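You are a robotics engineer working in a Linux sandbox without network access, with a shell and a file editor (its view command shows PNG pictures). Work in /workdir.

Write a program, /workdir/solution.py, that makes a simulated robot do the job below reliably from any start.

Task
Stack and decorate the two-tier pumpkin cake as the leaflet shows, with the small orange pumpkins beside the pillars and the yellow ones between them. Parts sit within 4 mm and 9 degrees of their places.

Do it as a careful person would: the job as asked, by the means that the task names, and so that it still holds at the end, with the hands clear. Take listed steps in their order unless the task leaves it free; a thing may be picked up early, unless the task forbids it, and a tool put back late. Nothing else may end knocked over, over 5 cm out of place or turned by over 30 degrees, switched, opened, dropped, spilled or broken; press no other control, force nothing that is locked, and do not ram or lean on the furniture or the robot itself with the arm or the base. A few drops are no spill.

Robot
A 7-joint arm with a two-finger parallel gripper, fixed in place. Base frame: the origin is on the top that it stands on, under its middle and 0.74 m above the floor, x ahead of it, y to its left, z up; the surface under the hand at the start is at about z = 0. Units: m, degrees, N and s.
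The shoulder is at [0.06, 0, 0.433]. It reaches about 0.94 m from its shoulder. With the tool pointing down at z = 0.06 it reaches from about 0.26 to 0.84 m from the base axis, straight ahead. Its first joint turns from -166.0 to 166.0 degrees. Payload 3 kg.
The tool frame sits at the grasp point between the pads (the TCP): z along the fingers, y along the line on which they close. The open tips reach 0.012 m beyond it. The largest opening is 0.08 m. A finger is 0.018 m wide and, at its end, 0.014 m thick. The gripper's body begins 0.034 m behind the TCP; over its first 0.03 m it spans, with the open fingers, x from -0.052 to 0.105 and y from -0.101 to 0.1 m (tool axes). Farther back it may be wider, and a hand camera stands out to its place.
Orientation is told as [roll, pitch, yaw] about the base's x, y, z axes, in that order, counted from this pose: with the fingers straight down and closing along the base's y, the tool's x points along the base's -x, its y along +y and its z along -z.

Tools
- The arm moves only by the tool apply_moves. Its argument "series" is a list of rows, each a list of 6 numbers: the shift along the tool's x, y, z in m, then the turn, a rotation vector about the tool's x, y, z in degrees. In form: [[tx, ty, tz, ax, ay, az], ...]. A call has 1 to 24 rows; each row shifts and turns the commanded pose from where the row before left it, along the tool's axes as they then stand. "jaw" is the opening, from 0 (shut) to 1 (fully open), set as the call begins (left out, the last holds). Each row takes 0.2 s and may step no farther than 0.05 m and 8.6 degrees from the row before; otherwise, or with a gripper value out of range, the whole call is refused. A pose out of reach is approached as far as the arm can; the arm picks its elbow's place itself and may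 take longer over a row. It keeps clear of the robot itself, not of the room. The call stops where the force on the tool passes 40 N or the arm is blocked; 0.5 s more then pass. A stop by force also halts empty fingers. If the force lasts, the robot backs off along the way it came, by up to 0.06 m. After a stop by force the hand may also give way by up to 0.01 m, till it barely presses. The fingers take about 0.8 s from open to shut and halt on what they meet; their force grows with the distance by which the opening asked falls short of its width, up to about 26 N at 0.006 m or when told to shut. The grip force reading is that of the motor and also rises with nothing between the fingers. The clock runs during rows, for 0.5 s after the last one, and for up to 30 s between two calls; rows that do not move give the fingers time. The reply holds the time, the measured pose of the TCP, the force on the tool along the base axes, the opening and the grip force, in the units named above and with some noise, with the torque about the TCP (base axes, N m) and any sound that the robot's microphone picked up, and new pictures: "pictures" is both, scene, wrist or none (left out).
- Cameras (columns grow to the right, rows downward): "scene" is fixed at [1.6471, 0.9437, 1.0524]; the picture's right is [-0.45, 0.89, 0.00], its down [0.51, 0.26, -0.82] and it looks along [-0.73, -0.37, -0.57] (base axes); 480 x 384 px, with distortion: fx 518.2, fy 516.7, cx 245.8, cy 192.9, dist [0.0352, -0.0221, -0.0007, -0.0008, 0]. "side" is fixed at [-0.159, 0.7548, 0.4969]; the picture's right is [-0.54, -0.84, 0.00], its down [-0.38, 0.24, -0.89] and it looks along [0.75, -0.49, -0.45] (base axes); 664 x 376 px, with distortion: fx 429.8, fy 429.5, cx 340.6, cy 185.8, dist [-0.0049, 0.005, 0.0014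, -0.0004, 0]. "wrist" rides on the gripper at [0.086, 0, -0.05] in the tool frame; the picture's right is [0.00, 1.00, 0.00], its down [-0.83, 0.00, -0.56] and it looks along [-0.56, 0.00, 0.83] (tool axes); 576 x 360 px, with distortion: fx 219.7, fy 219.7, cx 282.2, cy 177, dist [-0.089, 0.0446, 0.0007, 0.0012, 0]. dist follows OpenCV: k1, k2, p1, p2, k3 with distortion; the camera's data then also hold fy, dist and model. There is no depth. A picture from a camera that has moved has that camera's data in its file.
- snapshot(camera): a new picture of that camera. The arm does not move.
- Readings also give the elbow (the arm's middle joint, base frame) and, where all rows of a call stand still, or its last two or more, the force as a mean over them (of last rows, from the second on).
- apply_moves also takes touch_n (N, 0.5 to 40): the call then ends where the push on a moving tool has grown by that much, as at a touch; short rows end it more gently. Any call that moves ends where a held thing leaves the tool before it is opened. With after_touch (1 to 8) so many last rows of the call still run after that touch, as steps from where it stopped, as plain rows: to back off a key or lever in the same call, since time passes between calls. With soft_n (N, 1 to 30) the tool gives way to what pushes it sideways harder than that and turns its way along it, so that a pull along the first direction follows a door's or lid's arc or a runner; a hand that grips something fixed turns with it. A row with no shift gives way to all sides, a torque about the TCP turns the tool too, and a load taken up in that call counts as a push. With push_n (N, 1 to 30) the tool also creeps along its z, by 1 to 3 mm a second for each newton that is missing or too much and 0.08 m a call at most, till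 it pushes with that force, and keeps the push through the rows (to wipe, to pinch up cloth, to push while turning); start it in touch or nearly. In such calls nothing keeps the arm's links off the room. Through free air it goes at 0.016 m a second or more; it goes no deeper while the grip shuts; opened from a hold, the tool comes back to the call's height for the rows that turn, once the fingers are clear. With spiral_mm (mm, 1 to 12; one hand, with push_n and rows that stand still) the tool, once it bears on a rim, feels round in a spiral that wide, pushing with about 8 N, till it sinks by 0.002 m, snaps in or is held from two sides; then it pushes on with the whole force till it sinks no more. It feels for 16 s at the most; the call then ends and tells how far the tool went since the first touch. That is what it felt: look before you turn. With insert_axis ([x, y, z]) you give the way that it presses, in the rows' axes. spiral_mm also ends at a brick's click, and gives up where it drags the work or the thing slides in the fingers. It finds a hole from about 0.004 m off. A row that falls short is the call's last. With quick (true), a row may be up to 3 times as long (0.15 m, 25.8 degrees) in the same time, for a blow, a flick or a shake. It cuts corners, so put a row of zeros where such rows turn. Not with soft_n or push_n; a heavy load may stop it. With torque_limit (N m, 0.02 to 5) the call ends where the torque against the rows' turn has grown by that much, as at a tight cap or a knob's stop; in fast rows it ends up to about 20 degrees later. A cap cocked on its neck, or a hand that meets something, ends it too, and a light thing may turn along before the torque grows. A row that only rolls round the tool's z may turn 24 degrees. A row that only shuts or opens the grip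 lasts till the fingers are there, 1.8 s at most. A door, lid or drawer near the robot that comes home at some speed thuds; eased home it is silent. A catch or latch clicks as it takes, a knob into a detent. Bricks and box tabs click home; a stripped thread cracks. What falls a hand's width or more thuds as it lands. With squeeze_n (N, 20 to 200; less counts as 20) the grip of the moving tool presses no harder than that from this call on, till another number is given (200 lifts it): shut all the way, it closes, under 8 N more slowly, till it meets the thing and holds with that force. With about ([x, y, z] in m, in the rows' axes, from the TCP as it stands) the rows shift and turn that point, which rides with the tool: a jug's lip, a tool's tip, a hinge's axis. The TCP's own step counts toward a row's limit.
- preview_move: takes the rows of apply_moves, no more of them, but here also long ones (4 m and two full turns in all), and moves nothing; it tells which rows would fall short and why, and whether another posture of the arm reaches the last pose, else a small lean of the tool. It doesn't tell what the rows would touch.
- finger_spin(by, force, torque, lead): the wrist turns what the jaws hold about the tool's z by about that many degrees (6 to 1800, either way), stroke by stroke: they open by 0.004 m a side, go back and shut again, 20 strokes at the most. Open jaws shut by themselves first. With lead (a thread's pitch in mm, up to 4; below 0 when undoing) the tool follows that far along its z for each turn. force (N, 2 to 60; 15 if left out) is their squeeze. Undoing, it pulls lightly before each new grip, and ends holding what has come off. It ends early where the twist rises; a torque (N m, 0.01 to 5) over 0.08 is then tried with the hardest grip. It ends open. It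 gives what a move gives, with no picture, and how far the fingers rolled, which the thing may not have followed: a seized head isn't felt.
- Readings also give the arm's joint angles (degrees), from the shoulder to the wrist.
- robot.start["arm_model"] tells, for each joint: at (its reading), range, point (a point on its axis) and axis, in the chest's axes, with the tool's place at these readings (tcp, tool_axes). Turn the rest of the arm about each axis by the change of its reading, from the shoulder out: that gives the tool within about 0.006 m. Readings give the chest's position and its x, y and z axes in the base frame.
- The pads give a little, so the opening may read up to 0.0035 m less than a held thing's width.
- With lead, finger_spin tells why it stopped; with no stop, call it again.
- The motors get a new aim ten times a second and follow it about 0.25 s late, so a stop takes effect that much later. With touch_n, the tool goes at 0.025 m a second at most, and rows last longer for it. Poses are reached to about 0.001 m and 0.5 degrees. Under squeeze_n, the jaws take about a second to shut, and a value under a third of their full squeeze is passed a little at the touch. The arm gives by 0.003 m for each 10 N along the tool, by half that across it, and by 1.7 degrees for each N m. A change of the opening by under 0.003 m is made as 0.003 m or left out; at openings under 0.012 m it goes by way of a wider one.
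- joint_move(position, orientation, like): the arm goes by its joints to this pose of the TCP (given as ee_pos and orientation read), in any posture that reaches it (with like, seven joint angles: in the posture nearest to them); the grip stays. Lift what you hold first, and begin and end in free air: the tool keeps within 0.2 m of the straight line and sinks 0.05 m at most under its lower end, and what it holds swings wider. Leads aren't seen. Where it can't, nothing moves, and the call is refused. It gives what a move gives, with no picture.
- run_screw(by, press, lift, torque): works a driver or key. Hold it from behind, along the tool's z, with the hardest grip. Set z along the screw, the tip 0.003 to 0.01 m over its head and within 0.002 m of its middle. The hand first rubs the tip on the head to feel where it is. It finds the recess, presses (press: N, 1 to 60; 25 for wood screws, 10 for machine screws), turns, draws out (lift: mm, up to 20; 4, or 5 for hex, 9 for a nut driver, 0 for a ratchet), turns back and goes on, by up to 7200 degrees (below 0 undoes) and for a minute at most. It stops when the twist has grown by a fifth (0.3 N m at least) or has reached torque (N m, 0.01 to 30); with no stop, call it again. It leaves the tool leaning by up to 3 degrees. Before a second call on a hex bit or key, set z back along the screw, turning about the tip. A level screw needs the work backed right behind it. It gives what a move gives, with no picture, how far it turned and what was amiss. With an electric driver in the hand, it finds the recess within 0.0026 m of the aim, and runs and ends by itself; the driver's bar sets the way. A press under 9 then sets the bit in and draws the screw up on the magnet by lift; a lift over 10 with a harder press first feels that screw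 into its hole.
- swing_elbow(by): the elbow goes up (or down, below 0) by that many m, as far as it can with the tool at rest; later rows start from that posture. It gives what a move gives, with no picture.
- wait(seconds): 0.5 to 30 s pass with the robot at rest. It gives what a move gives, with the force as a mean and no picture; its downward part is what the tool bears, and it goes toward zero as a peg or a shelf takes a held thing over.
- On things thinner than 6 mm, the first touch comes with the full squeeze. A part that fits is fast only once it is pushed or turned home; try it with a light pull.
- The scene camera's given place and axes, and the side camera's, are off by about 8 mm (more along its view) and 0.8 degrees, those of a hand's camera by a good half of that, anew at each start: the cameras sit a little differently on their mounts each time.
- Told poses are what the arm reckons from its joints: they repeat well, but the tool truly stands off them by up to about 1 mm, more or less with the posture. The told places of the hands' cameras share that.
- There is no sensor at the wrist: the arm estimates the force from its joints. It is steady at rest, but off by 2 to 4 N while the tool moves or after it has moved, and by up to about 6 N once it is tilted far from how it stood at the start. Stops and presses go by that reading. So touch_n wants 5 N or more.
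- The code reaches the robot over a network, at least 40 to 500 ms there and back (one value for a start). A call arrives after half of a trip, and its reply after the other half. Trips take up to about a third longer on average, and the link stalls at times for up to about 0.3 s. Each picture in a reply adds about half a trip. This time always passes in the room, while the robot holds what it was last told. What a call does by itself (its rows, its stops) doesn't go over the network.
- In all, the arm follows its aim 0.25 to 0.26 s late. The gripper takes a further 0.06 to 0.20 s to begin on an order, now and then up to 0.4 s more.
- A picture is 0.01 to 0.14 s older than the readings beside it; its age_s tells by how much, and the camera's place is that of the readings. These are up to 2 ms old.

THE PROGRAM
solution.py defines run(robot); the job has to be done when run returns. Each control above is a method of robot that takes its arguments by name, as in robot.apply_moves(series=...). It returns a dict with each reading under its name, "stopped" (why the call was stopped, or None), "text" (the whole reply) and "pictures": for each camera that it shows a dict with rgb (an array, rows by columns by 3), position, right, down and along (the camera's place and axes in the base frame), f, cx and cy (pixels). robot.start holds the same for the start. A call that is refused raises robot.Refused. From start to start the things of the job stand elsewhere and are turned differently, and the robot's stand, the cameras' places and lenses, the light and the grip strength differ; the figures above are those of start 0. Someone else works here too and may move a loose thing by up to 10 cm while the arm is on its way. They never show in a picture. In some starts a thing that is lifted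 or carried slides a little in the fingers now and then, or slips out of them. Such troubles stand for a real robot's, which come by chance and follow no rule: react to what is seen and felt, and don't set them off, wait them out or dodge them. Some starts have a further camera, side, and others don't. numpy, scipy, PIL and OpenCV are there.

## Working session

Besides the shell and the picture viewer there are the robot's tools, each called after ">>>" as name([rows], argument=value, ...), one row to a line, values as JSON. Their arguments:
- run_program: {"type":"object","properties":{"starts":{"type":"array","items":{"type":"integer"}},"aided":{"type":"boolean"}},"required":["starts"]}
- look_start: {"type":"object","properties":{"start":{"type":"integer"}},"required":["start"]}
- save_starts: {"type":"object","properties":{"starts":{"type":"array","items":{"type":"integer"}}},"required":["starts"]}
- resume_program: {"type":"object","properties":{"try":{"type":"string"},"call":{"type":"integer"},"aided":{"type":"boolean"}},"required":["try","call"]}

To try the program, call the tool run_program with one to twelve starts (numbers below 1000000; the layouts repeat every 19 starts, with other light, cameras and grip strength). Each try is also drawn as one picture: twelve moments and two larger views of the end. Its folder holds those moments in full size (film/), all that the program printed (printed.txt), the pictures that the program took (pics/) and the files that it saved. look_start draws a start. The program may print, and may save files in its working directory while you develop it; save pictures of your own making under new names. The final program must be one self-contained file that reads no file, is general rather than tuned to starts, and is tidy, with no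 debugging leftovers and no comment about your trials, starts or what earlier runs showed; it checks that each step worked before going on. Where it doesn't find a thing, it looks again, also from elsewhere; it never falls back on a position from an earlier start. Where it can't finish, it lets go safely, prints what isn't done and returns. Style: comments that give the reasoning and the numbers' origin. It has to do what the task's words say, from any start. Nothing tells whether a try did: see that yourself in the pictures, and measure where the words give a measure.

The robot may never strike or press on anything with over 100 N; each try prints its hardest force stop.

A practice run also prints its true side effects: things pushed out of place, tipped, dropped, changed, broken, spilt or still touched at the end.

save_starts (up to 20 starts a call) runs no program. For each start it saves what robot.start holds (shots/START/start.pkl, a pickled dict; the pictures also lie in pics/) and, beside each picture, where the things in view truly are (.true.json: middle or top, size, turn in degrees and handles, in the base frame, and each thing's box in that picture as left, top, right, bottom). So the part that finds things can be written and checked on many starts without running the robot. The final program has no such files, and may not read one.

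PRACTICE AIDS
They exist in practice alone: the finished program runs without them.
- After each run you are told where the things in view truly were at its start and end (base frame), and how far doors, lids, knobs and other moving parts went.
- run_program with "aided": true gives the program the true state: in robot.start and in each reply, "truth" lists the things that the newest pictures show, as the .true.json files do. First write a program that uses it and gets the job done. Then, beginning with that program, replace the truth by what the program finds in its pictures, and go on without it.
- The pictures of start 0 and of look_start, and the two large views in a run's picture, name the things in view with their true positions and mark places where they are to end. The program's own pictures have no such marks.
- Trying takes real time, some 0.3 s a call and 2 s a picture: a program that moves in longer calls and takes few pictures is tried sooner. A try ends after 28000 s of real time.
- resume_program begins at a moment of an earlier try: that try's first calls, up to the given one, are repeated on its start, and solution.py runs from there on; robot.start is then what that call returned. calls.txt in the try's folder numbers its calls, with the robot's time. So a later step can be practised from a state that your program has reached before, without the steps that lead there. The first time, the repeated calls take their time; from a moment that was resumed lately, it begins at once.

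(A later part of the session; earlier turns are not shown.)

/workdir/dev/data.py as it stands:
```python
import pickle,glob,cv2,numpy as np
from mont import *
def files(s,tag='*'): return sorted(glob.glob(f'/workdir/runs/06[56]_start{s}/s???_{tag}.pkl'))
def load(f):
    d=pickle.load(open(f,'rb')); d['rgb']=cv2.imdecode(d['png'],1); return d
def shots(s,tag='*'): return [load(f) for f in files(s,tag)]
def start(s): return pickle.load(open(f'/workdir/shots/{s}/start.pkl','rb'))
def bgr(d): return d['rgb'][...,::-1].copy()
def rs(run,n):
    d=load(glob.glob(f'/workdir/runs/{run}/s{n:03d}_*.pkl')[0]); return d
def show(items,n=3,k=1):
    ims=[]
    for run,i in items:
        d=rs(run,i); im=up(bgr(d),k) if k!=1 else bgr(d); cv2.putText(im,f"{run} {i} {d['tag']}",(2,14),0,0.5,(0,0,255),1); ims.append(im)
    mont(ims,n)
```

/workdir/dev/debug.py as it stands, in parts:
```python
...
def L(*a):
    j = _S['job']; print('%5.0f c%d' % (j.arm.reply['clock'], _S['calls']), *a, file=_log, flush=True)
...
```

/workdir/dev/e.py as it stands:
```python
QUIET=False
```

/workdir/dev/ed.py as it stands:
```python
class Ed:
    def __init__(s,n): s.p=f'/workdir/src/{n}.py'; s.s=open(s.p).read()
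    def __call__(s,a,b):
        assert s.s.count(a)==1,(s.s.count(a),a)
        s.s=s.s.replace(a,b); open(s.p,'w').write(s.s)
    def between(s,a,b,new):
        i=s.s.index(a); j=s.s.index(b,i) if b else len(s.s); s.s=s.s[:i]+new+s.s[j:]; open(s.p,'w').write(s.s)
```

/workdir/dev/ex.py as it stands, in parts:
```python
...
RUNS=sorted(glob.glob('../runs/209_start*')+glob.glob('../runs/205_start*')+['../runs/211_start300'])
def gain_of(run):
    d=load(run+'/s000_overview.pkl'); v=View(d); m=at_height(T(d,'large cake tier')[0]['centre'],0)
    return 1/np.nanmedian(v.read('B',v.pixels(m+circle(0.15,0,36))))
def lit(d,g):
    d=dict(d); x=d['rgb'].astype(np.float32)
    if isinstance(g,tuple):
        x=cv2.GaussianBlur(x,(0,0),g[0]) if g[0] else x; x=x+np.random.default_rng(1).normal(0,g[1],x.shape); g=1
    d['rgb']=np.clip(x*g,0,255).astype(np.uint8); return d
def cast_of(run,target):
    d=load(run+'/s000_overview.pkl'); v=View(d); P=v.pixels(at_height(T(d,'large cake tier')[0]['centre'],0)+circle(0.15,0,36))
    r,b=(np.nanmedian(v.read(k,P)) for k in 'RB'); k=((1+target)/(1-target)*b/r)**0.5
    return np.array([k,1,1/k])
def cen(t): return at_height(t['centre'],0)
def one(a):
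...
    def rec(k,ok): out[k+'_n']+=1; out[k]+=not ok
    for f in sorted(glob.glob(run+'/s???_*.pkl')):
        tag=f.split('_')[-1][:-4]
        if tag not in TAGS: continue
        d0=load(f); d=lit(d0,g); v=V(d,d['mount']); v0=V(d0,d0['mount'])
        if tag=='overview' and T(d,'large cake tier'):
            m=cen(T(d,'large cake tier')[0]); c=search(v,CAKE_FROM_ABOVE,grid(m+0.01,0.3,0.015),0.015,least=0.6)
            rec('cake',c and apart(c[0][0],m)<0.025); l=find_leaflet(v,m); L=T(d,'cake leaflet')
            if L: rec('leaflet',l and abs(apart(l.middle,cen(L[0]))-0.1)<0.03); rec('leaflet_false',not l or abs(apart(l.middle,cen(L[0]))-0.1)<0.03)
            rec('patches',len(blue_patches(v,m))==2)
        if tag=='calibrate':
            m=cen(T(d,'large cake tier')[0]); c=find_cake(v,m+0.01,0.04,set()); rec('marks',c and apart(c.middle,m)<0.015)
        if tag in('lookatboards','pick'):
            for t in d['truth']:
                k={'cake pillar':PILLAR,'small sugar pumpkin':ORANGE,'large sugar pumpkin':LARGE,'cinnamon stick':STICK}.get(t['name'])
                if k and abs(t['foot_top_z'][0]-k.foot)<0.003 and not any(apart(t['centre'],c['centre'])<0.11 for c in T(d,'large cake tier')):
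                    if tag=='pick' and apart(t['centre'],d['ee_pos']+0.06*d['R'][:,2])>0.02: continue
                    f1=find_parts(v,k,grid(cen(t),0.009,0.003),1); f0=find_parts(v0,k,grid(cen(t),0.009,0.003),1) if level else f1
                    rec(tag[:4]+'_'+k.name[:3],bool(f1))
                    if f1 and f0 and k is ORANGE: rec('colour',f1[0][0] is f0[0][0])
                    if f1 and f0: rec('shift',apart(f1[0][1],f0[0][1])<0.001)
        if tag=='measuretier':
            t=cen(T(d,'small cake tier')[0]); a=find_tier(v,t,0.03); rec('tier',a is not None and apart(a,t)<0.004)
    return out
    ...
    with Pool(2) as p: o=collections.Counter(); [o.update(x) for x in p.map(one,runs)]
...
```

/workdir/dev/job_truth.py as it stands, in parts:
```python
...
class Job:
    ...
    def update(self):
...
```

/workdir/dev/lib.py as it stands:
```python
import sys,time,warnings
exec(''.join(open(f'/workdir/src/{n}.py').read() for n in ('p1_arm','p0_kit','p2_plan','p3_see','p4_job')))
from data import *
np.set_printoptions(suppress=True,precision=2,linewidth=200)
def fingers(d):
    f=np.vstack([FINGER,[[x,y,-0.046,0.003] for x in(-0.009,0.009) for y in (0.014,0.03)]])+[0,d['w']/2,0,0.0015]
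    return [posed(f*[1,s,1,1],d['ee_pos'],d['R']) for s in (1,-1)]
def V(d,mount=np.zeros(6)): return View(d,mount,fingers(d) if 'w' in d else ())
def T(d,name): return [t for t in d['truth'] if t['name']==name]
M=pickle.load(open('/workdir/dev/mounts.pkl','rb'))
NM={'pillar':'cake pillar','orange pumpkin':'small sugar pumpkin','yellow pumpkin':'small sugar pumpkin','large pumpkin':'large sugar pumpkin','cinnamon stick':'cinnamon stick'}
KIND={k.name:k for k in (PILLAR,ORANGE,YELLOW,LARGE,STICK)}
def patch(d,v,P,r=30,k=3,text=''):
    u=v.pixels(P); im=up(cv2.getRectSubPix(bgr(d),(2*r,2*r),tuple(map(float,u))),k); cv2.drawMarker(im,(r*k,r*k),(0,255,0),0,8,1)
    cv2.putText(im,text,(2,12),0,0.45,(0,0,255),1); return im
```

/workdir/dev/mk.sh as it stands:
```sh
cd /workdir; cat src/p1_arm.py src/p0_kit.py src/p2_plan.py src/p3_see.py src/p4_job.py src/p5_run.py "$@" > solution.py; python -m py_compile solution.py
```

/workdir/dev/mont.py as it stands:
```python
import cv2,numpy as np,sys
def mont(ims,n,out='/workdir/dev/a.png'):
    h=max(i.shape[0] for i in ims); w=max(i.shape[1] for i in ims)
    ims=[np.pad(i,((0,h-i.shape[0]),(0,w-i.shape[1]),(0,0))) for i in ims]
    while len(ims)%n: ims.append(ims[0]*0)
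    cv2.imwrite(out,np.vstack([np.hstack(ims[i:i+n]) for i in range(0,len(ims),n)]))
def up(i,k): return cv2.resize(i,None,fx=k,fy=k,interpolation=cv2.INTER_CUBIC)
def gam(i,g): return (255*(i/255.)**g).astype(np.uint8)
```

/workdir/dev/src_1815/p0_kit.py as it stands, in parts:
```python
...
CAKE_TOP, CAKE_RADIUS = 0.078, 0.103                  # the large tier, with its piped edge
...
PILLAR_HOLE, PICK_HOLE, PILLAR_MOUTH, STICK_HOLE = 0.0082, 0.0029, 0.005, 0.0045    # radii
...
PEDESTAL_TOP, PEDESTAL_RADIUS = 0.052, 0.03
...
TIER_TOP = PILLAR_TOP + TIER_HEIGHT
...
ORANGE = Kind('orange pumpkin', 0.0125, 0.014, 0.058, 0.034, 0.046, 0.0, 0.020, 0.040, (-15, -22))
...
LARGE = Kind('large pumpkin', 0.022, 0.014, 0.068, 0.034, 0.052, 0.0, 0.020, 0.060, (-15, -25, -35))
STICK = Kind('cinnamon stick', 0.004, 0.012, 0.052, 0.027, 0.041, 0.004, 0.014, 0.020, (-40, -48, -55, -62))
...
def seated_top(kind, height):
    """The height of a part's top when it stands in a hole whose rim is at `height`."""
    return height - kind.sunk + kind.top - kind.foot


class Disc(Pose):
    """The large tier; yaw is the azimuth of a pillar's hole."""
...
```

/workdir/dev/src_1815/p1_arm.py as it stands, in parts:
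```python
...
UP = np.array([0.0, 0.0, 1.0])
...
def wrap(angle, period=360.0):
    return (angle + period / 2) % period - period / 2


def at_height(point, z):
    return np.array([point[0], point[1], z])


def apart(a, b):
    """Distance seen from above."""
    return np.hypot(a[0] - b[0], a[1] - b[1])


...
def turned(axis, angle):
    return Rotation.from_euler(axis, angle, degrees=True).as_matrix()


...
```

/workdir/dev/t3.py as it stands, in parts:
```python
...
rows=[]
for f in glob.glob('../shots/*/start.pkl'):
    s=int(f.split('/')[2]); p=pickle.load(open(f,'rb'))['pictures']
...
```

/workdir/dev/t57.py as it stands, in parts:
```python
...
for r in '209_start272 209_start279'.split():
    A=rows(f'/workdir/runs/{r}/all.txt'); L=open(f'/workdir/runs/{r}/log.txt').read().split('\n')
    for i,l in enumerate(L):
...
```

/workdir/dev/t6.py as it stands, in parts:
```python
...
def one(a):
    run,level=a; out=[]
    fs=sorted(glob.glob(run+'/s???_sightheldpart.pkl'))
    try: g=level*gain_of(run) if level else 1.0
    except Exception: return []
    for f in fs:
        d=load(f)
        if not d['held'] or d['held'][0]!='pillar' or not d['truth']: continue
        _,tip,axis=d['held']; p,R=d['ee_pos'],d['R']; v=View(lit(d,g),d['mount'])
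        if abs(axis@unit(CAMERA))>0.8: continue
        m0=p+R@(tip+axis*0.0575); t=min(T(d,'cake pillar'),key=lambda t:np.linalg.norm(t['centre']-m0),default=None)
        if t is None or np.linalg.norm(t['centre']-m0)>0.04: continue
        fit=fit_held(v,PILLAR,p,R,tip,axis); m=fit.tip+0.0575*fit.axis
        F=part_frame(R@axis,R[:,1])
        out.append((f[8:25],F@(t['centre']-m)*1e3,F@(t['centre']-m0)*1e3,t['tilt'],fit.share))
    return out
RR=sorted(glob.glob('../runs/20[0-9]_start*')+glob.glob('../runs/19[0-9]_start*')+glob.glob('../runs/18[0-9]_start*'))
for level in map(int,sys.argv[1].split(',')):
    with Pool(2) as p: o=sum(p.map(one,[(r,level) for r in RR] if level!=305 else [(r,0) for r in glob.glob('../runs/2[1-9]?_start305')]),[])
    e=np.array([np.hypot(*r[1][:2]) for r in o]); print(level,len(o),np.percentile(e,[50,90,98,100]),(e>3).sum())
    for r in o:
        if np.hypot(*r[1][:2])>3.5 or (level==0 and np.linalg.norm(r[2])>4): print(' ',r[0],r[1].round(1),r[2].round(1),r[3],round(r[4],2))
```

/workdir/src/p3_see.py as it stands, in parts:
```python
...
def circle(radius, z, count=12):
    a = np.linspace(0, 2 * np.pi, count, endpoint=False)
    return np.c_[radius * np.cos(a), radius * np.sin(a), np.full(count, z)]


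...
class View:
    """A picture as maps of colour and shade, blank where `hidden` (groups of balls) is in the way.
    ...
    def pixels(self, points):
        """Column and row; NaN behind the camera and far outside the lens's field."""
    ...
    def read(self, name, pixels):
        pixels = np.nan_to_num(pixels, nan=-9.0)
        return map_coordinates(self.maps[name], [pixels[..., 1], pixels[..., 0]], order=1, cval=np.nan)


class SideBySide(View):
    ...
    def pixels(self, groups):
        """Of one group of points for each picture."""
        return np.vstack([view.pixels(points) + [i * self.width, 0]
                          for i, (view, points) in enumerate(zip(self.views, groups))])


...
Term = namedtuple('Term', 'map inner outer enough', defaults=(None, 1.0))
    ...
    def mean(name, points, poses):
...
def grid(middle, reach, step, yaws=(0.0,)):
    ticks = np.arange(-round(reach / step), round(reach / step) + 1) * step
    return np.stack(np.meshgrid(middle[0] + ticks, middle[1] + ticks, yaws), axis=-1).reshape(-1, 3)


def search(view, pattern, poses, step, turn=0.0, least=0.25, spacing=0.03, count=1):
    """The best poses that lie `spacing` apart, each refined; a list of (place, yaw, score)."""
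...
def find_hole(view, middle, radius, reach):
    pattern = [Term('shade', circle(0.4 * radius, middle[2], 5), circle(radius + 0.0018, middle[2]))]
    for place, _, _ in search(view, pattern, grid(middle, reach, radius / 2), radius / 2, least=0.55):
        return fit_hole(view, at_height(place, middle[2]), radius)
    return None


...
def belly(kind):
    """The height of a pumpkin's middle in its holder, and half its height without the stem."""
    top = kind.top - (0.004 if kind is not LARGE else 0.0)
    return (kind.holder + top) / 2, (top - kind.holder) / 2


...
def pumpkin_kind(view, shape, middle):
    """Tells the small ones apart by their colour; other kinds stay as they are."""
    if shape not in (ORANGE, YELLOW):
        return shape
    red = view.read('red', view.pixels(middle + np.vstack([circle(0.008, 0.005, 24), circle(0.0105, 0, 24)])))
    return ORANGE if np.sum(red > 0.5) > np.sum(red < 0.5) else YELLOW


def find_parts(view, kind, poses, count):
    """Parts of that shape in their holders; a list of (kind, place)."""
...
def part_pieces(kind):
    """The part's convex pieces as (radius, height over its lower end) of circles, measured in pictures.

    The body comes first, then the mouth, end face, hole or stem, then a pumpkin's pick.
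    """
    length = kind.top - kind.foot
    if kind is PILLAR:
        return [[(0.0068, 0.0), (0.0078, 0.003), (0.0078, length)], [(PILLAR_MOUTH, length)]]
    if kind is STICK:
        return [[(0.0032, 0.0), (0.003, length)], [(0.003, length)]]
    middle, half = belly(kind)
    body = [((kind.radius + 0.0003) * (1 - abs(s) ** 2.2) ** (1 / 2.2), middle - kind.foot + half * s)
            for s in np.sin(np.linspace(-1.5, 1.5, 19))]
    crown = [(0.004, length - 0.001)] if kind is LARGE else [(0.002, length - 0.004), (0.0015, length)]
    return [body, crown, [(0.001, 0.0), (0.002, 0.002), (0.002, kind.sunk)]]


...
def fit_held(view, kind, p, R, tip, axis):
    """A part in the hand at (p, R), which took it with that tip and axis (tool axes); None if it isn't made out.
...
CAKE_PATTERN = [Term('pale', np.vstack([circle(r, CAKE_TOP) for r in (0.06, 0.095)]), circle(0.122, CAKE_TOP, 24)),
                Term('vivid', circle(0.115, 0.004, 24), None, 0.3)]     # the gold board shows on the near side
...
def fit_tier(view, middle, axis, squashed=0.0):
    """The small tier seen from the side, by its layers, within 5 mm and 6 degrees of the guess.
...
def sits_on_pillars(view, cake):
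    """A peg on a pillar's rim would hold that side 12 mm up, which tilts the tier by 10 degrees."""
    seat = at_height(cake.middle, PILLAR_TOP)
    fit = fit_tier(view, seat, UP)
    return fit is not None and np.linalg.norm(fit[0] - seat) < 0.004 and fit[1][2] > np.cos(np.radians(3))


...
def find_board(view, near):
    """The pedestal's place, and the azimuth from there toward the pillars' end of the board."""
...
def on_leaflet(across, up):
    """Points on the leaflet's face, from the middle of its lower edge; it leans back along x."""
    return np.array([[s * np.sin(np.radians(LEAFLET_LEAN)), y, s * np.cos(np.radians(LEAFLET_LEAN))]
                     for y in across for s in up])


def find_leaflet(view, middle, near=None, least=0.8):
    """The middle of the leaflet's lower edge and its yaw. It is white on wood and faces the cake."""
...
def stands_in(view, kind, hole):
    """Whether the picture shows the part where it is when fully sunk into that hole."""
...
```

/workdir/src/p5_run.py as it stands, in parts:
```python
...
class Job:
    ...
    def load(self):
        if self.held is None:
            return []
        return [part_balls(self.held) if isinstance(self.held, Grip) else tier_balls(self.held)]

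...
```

```bash
cd /workdir/dev; cat > t5.py <<'E'
src=open('ex.py').read(); exec(src[:src.index('def one')])
for run in RUNS:
    d=load(run+'/s000_overview.pkl'); L=T(d,'cake leaflet')
    if L:
        l=find_leaflet(V(d),cen(T(d,'large cake tier')[0])); print(round(apart(l.middle,cen(L[0])),3),round(wrap(l.yaw-L[0]['yaw']-90)),end='; ')
    g=cast_of(run,0.41)
    for f in sorted(glob.glob(run+'/s???_lookatboards.pkl')+glob.glob(run+'/s???_pick.pkl')):
        d0=load(f); d=lit(d0,g); v=V(d,d['mount']); v0=V(d0,d['mount'])
        for t in T(d,'small sugar pumpkin'):
            mid=at_height(t['centre'],belly(ORANGE)[0])
            if abs(t['centre'][2]-0.036)<0.002 and pumpkin_kind(v0,ORANGE,mid) is not pumpkin_kind(v,ORANGE,mid) and find_parts(v,ORANGE,grid(cen(t),0.009,0.003),1): print('\n',f[8:],v.pixels(mid),np.linalg.norm(mid-v.origin),pumpkin_kind(v0,ORANGE,mid).name)
E
python t5.py
```

```text
0.096 0; 0.097 0; 0.097 0; 0.1 0; 0.098 0; 0.328 -75; 0.096 0; 0.089 0; 0.328 -77; 0.092 0; 
```

```bash
cd /workdir/dev; cat > t5.py <<'E'
src=open('ex.py').read(); exec(src[:src.index('def one')])
ims=[]
for run in RUNS:
    d=load(run+'/s000_overview.pkl'); L=T(d,'cake leaflet')
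    if L:
        v=V(d); m=cen(T(d,'large cake tier')[0]); l=find_leaflet(v,m)
        if apart(l.middle,cen(L[0]))>0.2:
            print(run,open(run+'/log.txt').read().split('\n')[:2],l,L[0]['centre'],L[0]['yaw']); im=bgr(d)
            for p in v.pixels(l.middle+on_leaflet(np.linspace(-.21,.21,15),[0,0.08,0.16])@turned('z',l.yaw).T):
                if np.isfinite(p).all(): cv2.circle(im,tuple(p.astype(int)),2,(0,0,255),-1)
            ims.append(im)
mont(ims,2)
n=bad=none=0
for f in sorted(glob.glob('../shots/*/start.pkl')):
    import json
    s=f.split('/')[2]; v=View(start(s)['pictures']['scene']); tr=json.load(open(f'../shots/{s}/pics/000_scene.true.json')); tr=tr if isinstance(tr,list) else tr['things']
    tr={t['name']:t for t in tr}; n+=1
    c=search(v,CAKE_PATTERN,grid([0.3,0],0.75,0.02),0.02,least=0.7)
    if not c: print(s,'no cake'); continue
    if 'large cake tier' in tr and apart(c[0][0],tr['large cake tier']['centre'])>0.05: print(s,'wrong cake')
    l=find_leaflet(v,c[0][0],least=0.55)
    if not l: print(s,'no leaflet')
    elif 'cake leaflet' in tr and abs(apart(l.middle,tr['cake leaflet']['centre'])-0.097)>0.035: print(s,'wrong leaflet',l,tr['cake leaflet']['centre'])
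print(n)
E
python t5.py
```

```text
../runs/209_start274 ['    0 c0 glance Disc(middle=array([0.5, 0.3, 0. ]), yaw=0.0) Pose(middle=array([0.5, 0.1, 0. ]), yaw=np.float64(-95.61904761904762))', '    4 c2 overview [464.4 263.8   0. ] [450.   82.1   0. ] [101, 121]'] Pose(middle=array([0.12, 0.02, 0.  ]), yaw=np.float64(-167.8495647135898)) [0.448, -0.025, 0.133] 177.0
../runs/209_start277 ['    0 c0 glance Disc(middle=array([0.5, 0.2, 0. ]), yaw=0.0) Pose(middle=array([0.5, 0.1, 0. ]), yaw=np.float64(-93.05263157894737))', '    4 c2 overview [462.3 255.4   0. ] [450.5  78.3   0. ] [87, 110]'] Pose(middle=array([0.12, 0.02, 0.  ]), yaw=np.float64(-168.86999266257098)) [0.449, -0.026, 0.133] 178.0
0 wrong leaflet Pose(middle=array([0.44, 0.03, 0.  ]), yaw=np.float64(-92.42366562500267)) [0.465, -0.025, 0.133]
1005 wrong leaflet Pose(middle=array([0.45, 0.06, 0.  ]), yaw=np.float64(-88.3099324740202)) [0.417, -0.075, 0.133]
1044 wrong leaflet Pose(middle=array([0.48, 0.11, 0.  ]), yaw=np.float64(-90.06091218696412)) [0.488, -0.028, 0.133]
7 wrong leaflet Pose(middle=array([0.45, 0.03, 0.  ]), yaw=np.float64(-83.00797980144134)) [0.436, -0.031, 0.133]
98
```

View /workdir/dev/a.png

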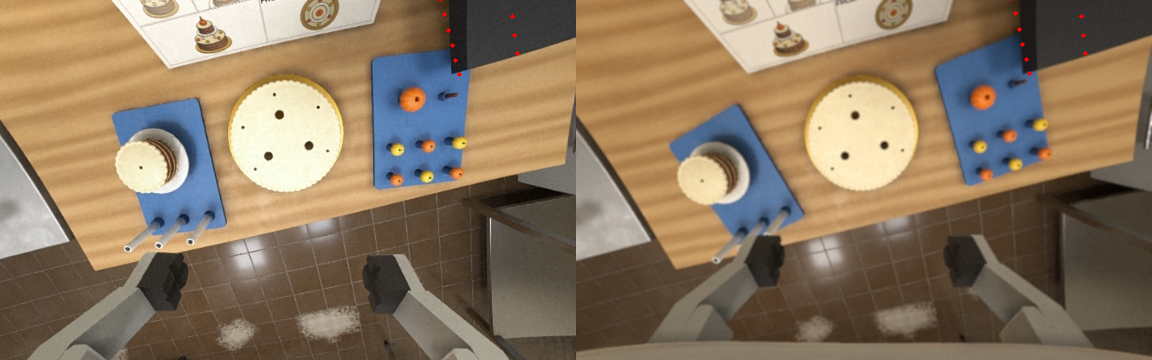

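```bash
cd /workdir/dev; python - <<'E'
from ed import Ed
Ed('p3_see')("""    pattern = [Term('neutral', on_leaflet(row, [0.014]), on_leaflet(row, [0]) - [0.014, 0, 0]),
""","""    pattern = [Term('neutral', on_leaflet(row, [0.014]), on_leaflet(row, [0]) - [0.014, 0, 0]),
               Term('pale', on_leaflet(row, [0.014]), None, 0.5),       # unlike the robot's black plate
""")
E
sed -i 's/^mont(ims,2)//' t5.py; python t5.py | cut -c1-150; python ex.py overview "0,0.18,0.48,40,185,305" 2>&1 | grep -v Warn
```

```text
0 wrong leaflet Pose(middle=array([0.44, 0.03, 0.  ]), yaw=np.float64(-92.42366562500267)) [0.465, -0.025, 0.133]
1005 wrong leaflet Pose(middle=array([0.45, 0.06, 0.  ]), yaw=np.float64(-88.3099324740202)) [0.417, -0.075, 0.133]
1044 wrong leaflet Pose(middle=array([0.48, 0.11, 0.  ]), yaw=np.float64(-90.18182721964386)) [0.488, -0.028, 0.133]
7 wrong leaflet Pose(middle=array([0.45, 0.03, 0.  ]), yaw=np.float64(-83.17464646810801)) [0.436, -0.031, 0.133]
98
0 
0.18 
0.48 leaflet:1/11 patches:2/22
40 
185 
305 cake:2/28
```

```bash
cd /workdir/dev; cat > ex2.py <<'E'
src=open('ex.py').read(); exec(src[:src.index('def one')])
RUNS=RUNS[::2]
def one(a):
    run,level=a; g=level if isinstance(level,tuple) else cast_of(run,level) if 0<level<1 else level*gain_of(run) if level else 1.0; out=collections.Counter()
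    def rec(k,ok): out[k+'_n']+=1; out[k]+=not ok
    fs=sorted(glob.glob(run+'/s???_*.pkl')); last=None
    for f in fs:
        tag=f.split('_')[-1][:-4]
        if tag not in('sightheldpart','setin','sightheldtier','scooptier','seattier','measuretier'): continue
        d0=load(f); d=lit(d0,g); v=V(d,d['mount']); v0=V(d0,d0['mount']); p,R=d['ee_pos'],d['R']
        if tag=='sightheldpart':
            k=last=KIND[d['held'][0]]; a,b=(fit_held(View(x,d['mount']),k,p,R,*d['held'][1:]) for x in (d,d0))
            if b: rec('held_'+k.name[:3],a is None or np.linalg.norm(a.tip-b.tip)<0.003); rec('none_'+k.name[:3],a is not None)
            for nm,kk,r in (('small cake tier',LARGE,PICK_HOLE),('large sugar pumpkin',STICK,STICK_HOLE)):
                if k is kk and T(d,nm):
                    h=at_height(T(d,nm)[0]['centre'],TIER_TOP if k is LARGE else seated_top(LARGE,TIER_TOP)); a,b=(find_hole(x,h,r,0.005) for x in (v,v0))
                    if b is not None: rec('hole_'+k.name[:3],a is not None and apart(a,b)<0.001)
        if tag=='setin':
            t=min(T(d,NM[last.name]),key=lambda t:apart(t['centre'],p)); z={LARGE:TIER_TOP,STICK:seated_top(LARGE,TIER_TOP)}.get(last,CAKE_TOP); h=at_height(t['centre'],z)
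            if stands_in(v0,last,h): rec('stands_'+last.name[:3],stands_in(v,last,h))
        if tag=='sightheldtier':
            a,b=(fit_tier(x,p+R@d['held'][0],R@d['held'][1],0.13) for x in (v,v0))
            if b: rec('heldtier',a and np.linalg.norm(a[0]-b[0])<0.0015 and a[1]@b[1]>np.cos(0.03))
        if tag=='scooptier':
            t=at_height(T(d,'small cake tier')[0]['centre'],PEDESTAL_TOP); a,b=(fit_tier(x,t,UP) for x in (v,v0)); rec('scoop',a and np.linalg.norm(a[0]-b[0])<0.001)
        if tag=='seattier':
            c=Disc(cen(T(d,'small cake tier')[0]),0)
            if sits_on_pillars(v0,c): rec('sits',sits_on_pillars(v,c))
        if tag=='measuretier':
            t=cen(T(d,'small cake tier')[0]); b=find_board(v0,t) ; b=b and find_board(v0,b.middle); a=b and find_board(v,b.middle)
            if b: rec('board',a and apart(a.middle,b.middle)<0.0007)
    return out
for level in eval(sys.argv[1]+','):
    with Pool(2) as p: o=collections.Counter(); [o.update(x) for x in p.map(one,[(r,level) for r in RUNS])]
    print(level,' '.join(f"{k}:{o[k]}/{o[k+'_n']}" for k in sorted(o) if not k.endswith('_n') and o[k]))
E
time python ex2.py "0.19,0.44,(1.0,0),(0,8),45,185" 2>&1 | grep -v Warn | tail
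```

```text
0.19 held_cin:1/11
0.44 
(1.0, 0) held_cin:1/11
(0, 8) held_pil:15/33
45 held_ora:1/33 held_pil:1/33 held_yel:1/33 none_ora:1/33
185 held_ora:1/33 held_yel:3/33 stands_pil:1/33
real	7m14.814s
user	13m13.290s
sys	0m2.605s
```

```bash
cd /workdir/dev; cat > t9.py <<'E'
import pickle,glob,numpy as np,cv2,re
from data import load
def grain(x):
    x=x.astype(np.float32); g=x.mean(2); k=(g>60)&(x.max(2)<245); return [1.48*np.median(np.abs(h[k])) for h in ((x-cv2.GaussianBlur(x,(0,0),1.5))[...,1], (cv2.GaussianBlur(x,(0,0),0.8)-cv2.GaussianBlur(x,(0,0),2))[...,1])]
R=[(*grain(pickle.load(open(f,'rb'))['pictures']['wrist']['rgb']),int(f.split('/')[2])) for f in glob.glob('../shots/*/start.pkl')]
seen={int(re.search(r'start(\d+)',f).group(1)):f for f in sorted(glob.glob('../runs/2*_start*/s000_overview.pkl')+glob.glob('../runs/19*_start*/s000_overview.pkl'))}
R+=[(*grain(load(f)['rgb']),s) for s,f in seen.items()]
R=np.array(sorted(R)); print(len(R),np.percentile(R[:,0],[0,25,50,75,95,100]).round(1)); print(R[-6:].round(1).tolist())
x=load(seen[280])['rgb']; print(grain(x),[grain(np.clip(x+np.random.normal(0,s,x.shape),0,255)) for s in (3,5,8)])
E
python t9.py
```

```text
190 [1.2 1.7 2.  2.6 3.2 3.9]
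[[3.3, 2.1, 122.0], [3.3, 2.3, 1049.0], [3.4, 2.4, 1038.0], [3.4, 2.2, 1010.0], [3.6, 2.5, 305.0], [3.9, 2.7, 305.0]]
[np.float32(1.8747227), np.float32(1.4571065)] [[np.float32(3.860379), np.float32(1.8537601)], [np.float32(5.697597), np.float32(2.3377197)], [np.float32(8.441986), np.float32(3.1235688)]]
```

```bash
cd /workdir/dev; cp ../src/p3_see.py p3_before_edge.py; python - <<'E'
s=open('t6.py').read()
s=s.replace("g=level*gain_of(run) if level else 1.0","g=level if isinstance(level,tuple) else level*gain_of(run) if level else 1.0").replace("map(int,sys.argv[1].split(','))","eval(sys.argv[1]+',')")
s=s.replace("(e>3).sum())","(e>3).sum(),'along',sum(abs(r[1][2])>3 for r in o))").replace("or (level==0 and np.linalg.norm(r[2])>4)","or abs(r[1][2])>3")
open('t6.py','w').write(s)
E
python t6.py "0,(0,4),(0,8),45" | grep -v "^  "; python - <<'E'
from ed import Ed
e=Ed('p3_see')
e("np.median(np.linalg.norm(changes, axis=0), axis=1) / 3 ** 0.5","np.linalg.norm(np.median(changes, axis=2), axis=0) / 3 ** 0.5")
e("for a in np.linspace(-0.45, 0.45, 5)])","for a in np.linspace(-0.5, 0.5, 11)])")
E
python t6.py "0,(0,4),(0,8),45" | awk '/^[0-9(]/{c=0;print;next} c++<6' | cut -c1-100
```

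```text
0 295 [1.1  2.19 2.95 3.76] 6 along 2
(0, 4) 295 [ 1.12  2.31  4.09 11.47] 11 along 2
(0, 8) 295 [ 4.36  8.88 10.53 16.71] 170 along 2
45 291 [1.09 2.21 3.31 4.64] 8 along 2
0 295 [1.11 2.18 2.95 4.64] 6 along 2
  189_start206/s009 [-2.7 -0.3 19.5] [-3.7 -0.4 18.7] 7 0.78
  189_start206/s014 [-3.6 -0.9 18.8] [-5.  -0.3 19.3] 7 0.76
  198_start223/s021 [ 4.6  0.6 -1.7] [ 10.4   1.  -25. ] 3 0.74
(0, 4) 295 [1.14 2.27 3.04 4.61] 7 along 2
  189_start206/s009 [-3.  -0.2 19.5] [-3.7 -0.4 18.7] 7 0.78
  189_start206/s014 [-4.2 -0.8 18.3] [-5.  -0.3 19.3] 7 0.72
  198_start223/s021 [ 4.6  0.5 -1.7] [ 10.4   1.  -25. ] 3 0.74
  201_start233/s022 [-4.1  0.1 -1.6] [-2.1 -0.3  0.1] 0 0.64
(0, 8) 295 [ 1.24  5.19  8.51 12.97] 45 along 2
  181_start0/s043_s [-5.2 -1.  -0.2] [ 0.1 -0.6  0.7] 0 0.63
  181_start1/s032_s [-6.6  0.2  0.6] [-0.7 -0.4 -0.1] 0 0.57
  183_start1/s014_s [-5.5  0.1 -0.6] [ 1.1 -0.  -0.5] 0 0.65
  183_start15/s008_ [-5.4  0.5 -0.3] [-0.5  0.4 -0. ] 0 0.61
  183_start15/s011_ [-3.6  0.1 -0.1] [-0.2 -0.2 -0.1] 0 0.77
  183_start15/s014_ [-4.1  1.2  0.9] [-0.3  0.7  1.1] 0 0.76
45 291 [1.12 2.21 3.42 4.64] 8 along 2
  186_start3/s014_s [-3.5  0.5  0.4] [-1.5  0.2  0.5] 0 0.63
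  189_start206/s009 [-2.6 -0.6 20. ] [-3.7 -0.4 18.7] 7 0.64
  189_start206/s014 [-4.  -0.9 19.2] [-5.  -0.3 19.3] 7 0.68
  198_start223/s021 [ 4.6  0.6 -1.7] [ 10.4   1.  -25. ] 3 0.75
  201_start233/s012 [ 3.5  0.4 -0.6] [ 0.   0.5 -0.2] 0 0.61
  202_start240/s009 [ 4.6 -0.2 -0.5] [-0.1  0.3  0.2] 0 0.58
```

```bash
cd /workdir; cp -r src dev/src_1935; sh dev/mk.sh dev/debug.py dev/e.py; awk 'length>120' src/*.py
```

```text
(no output)
```

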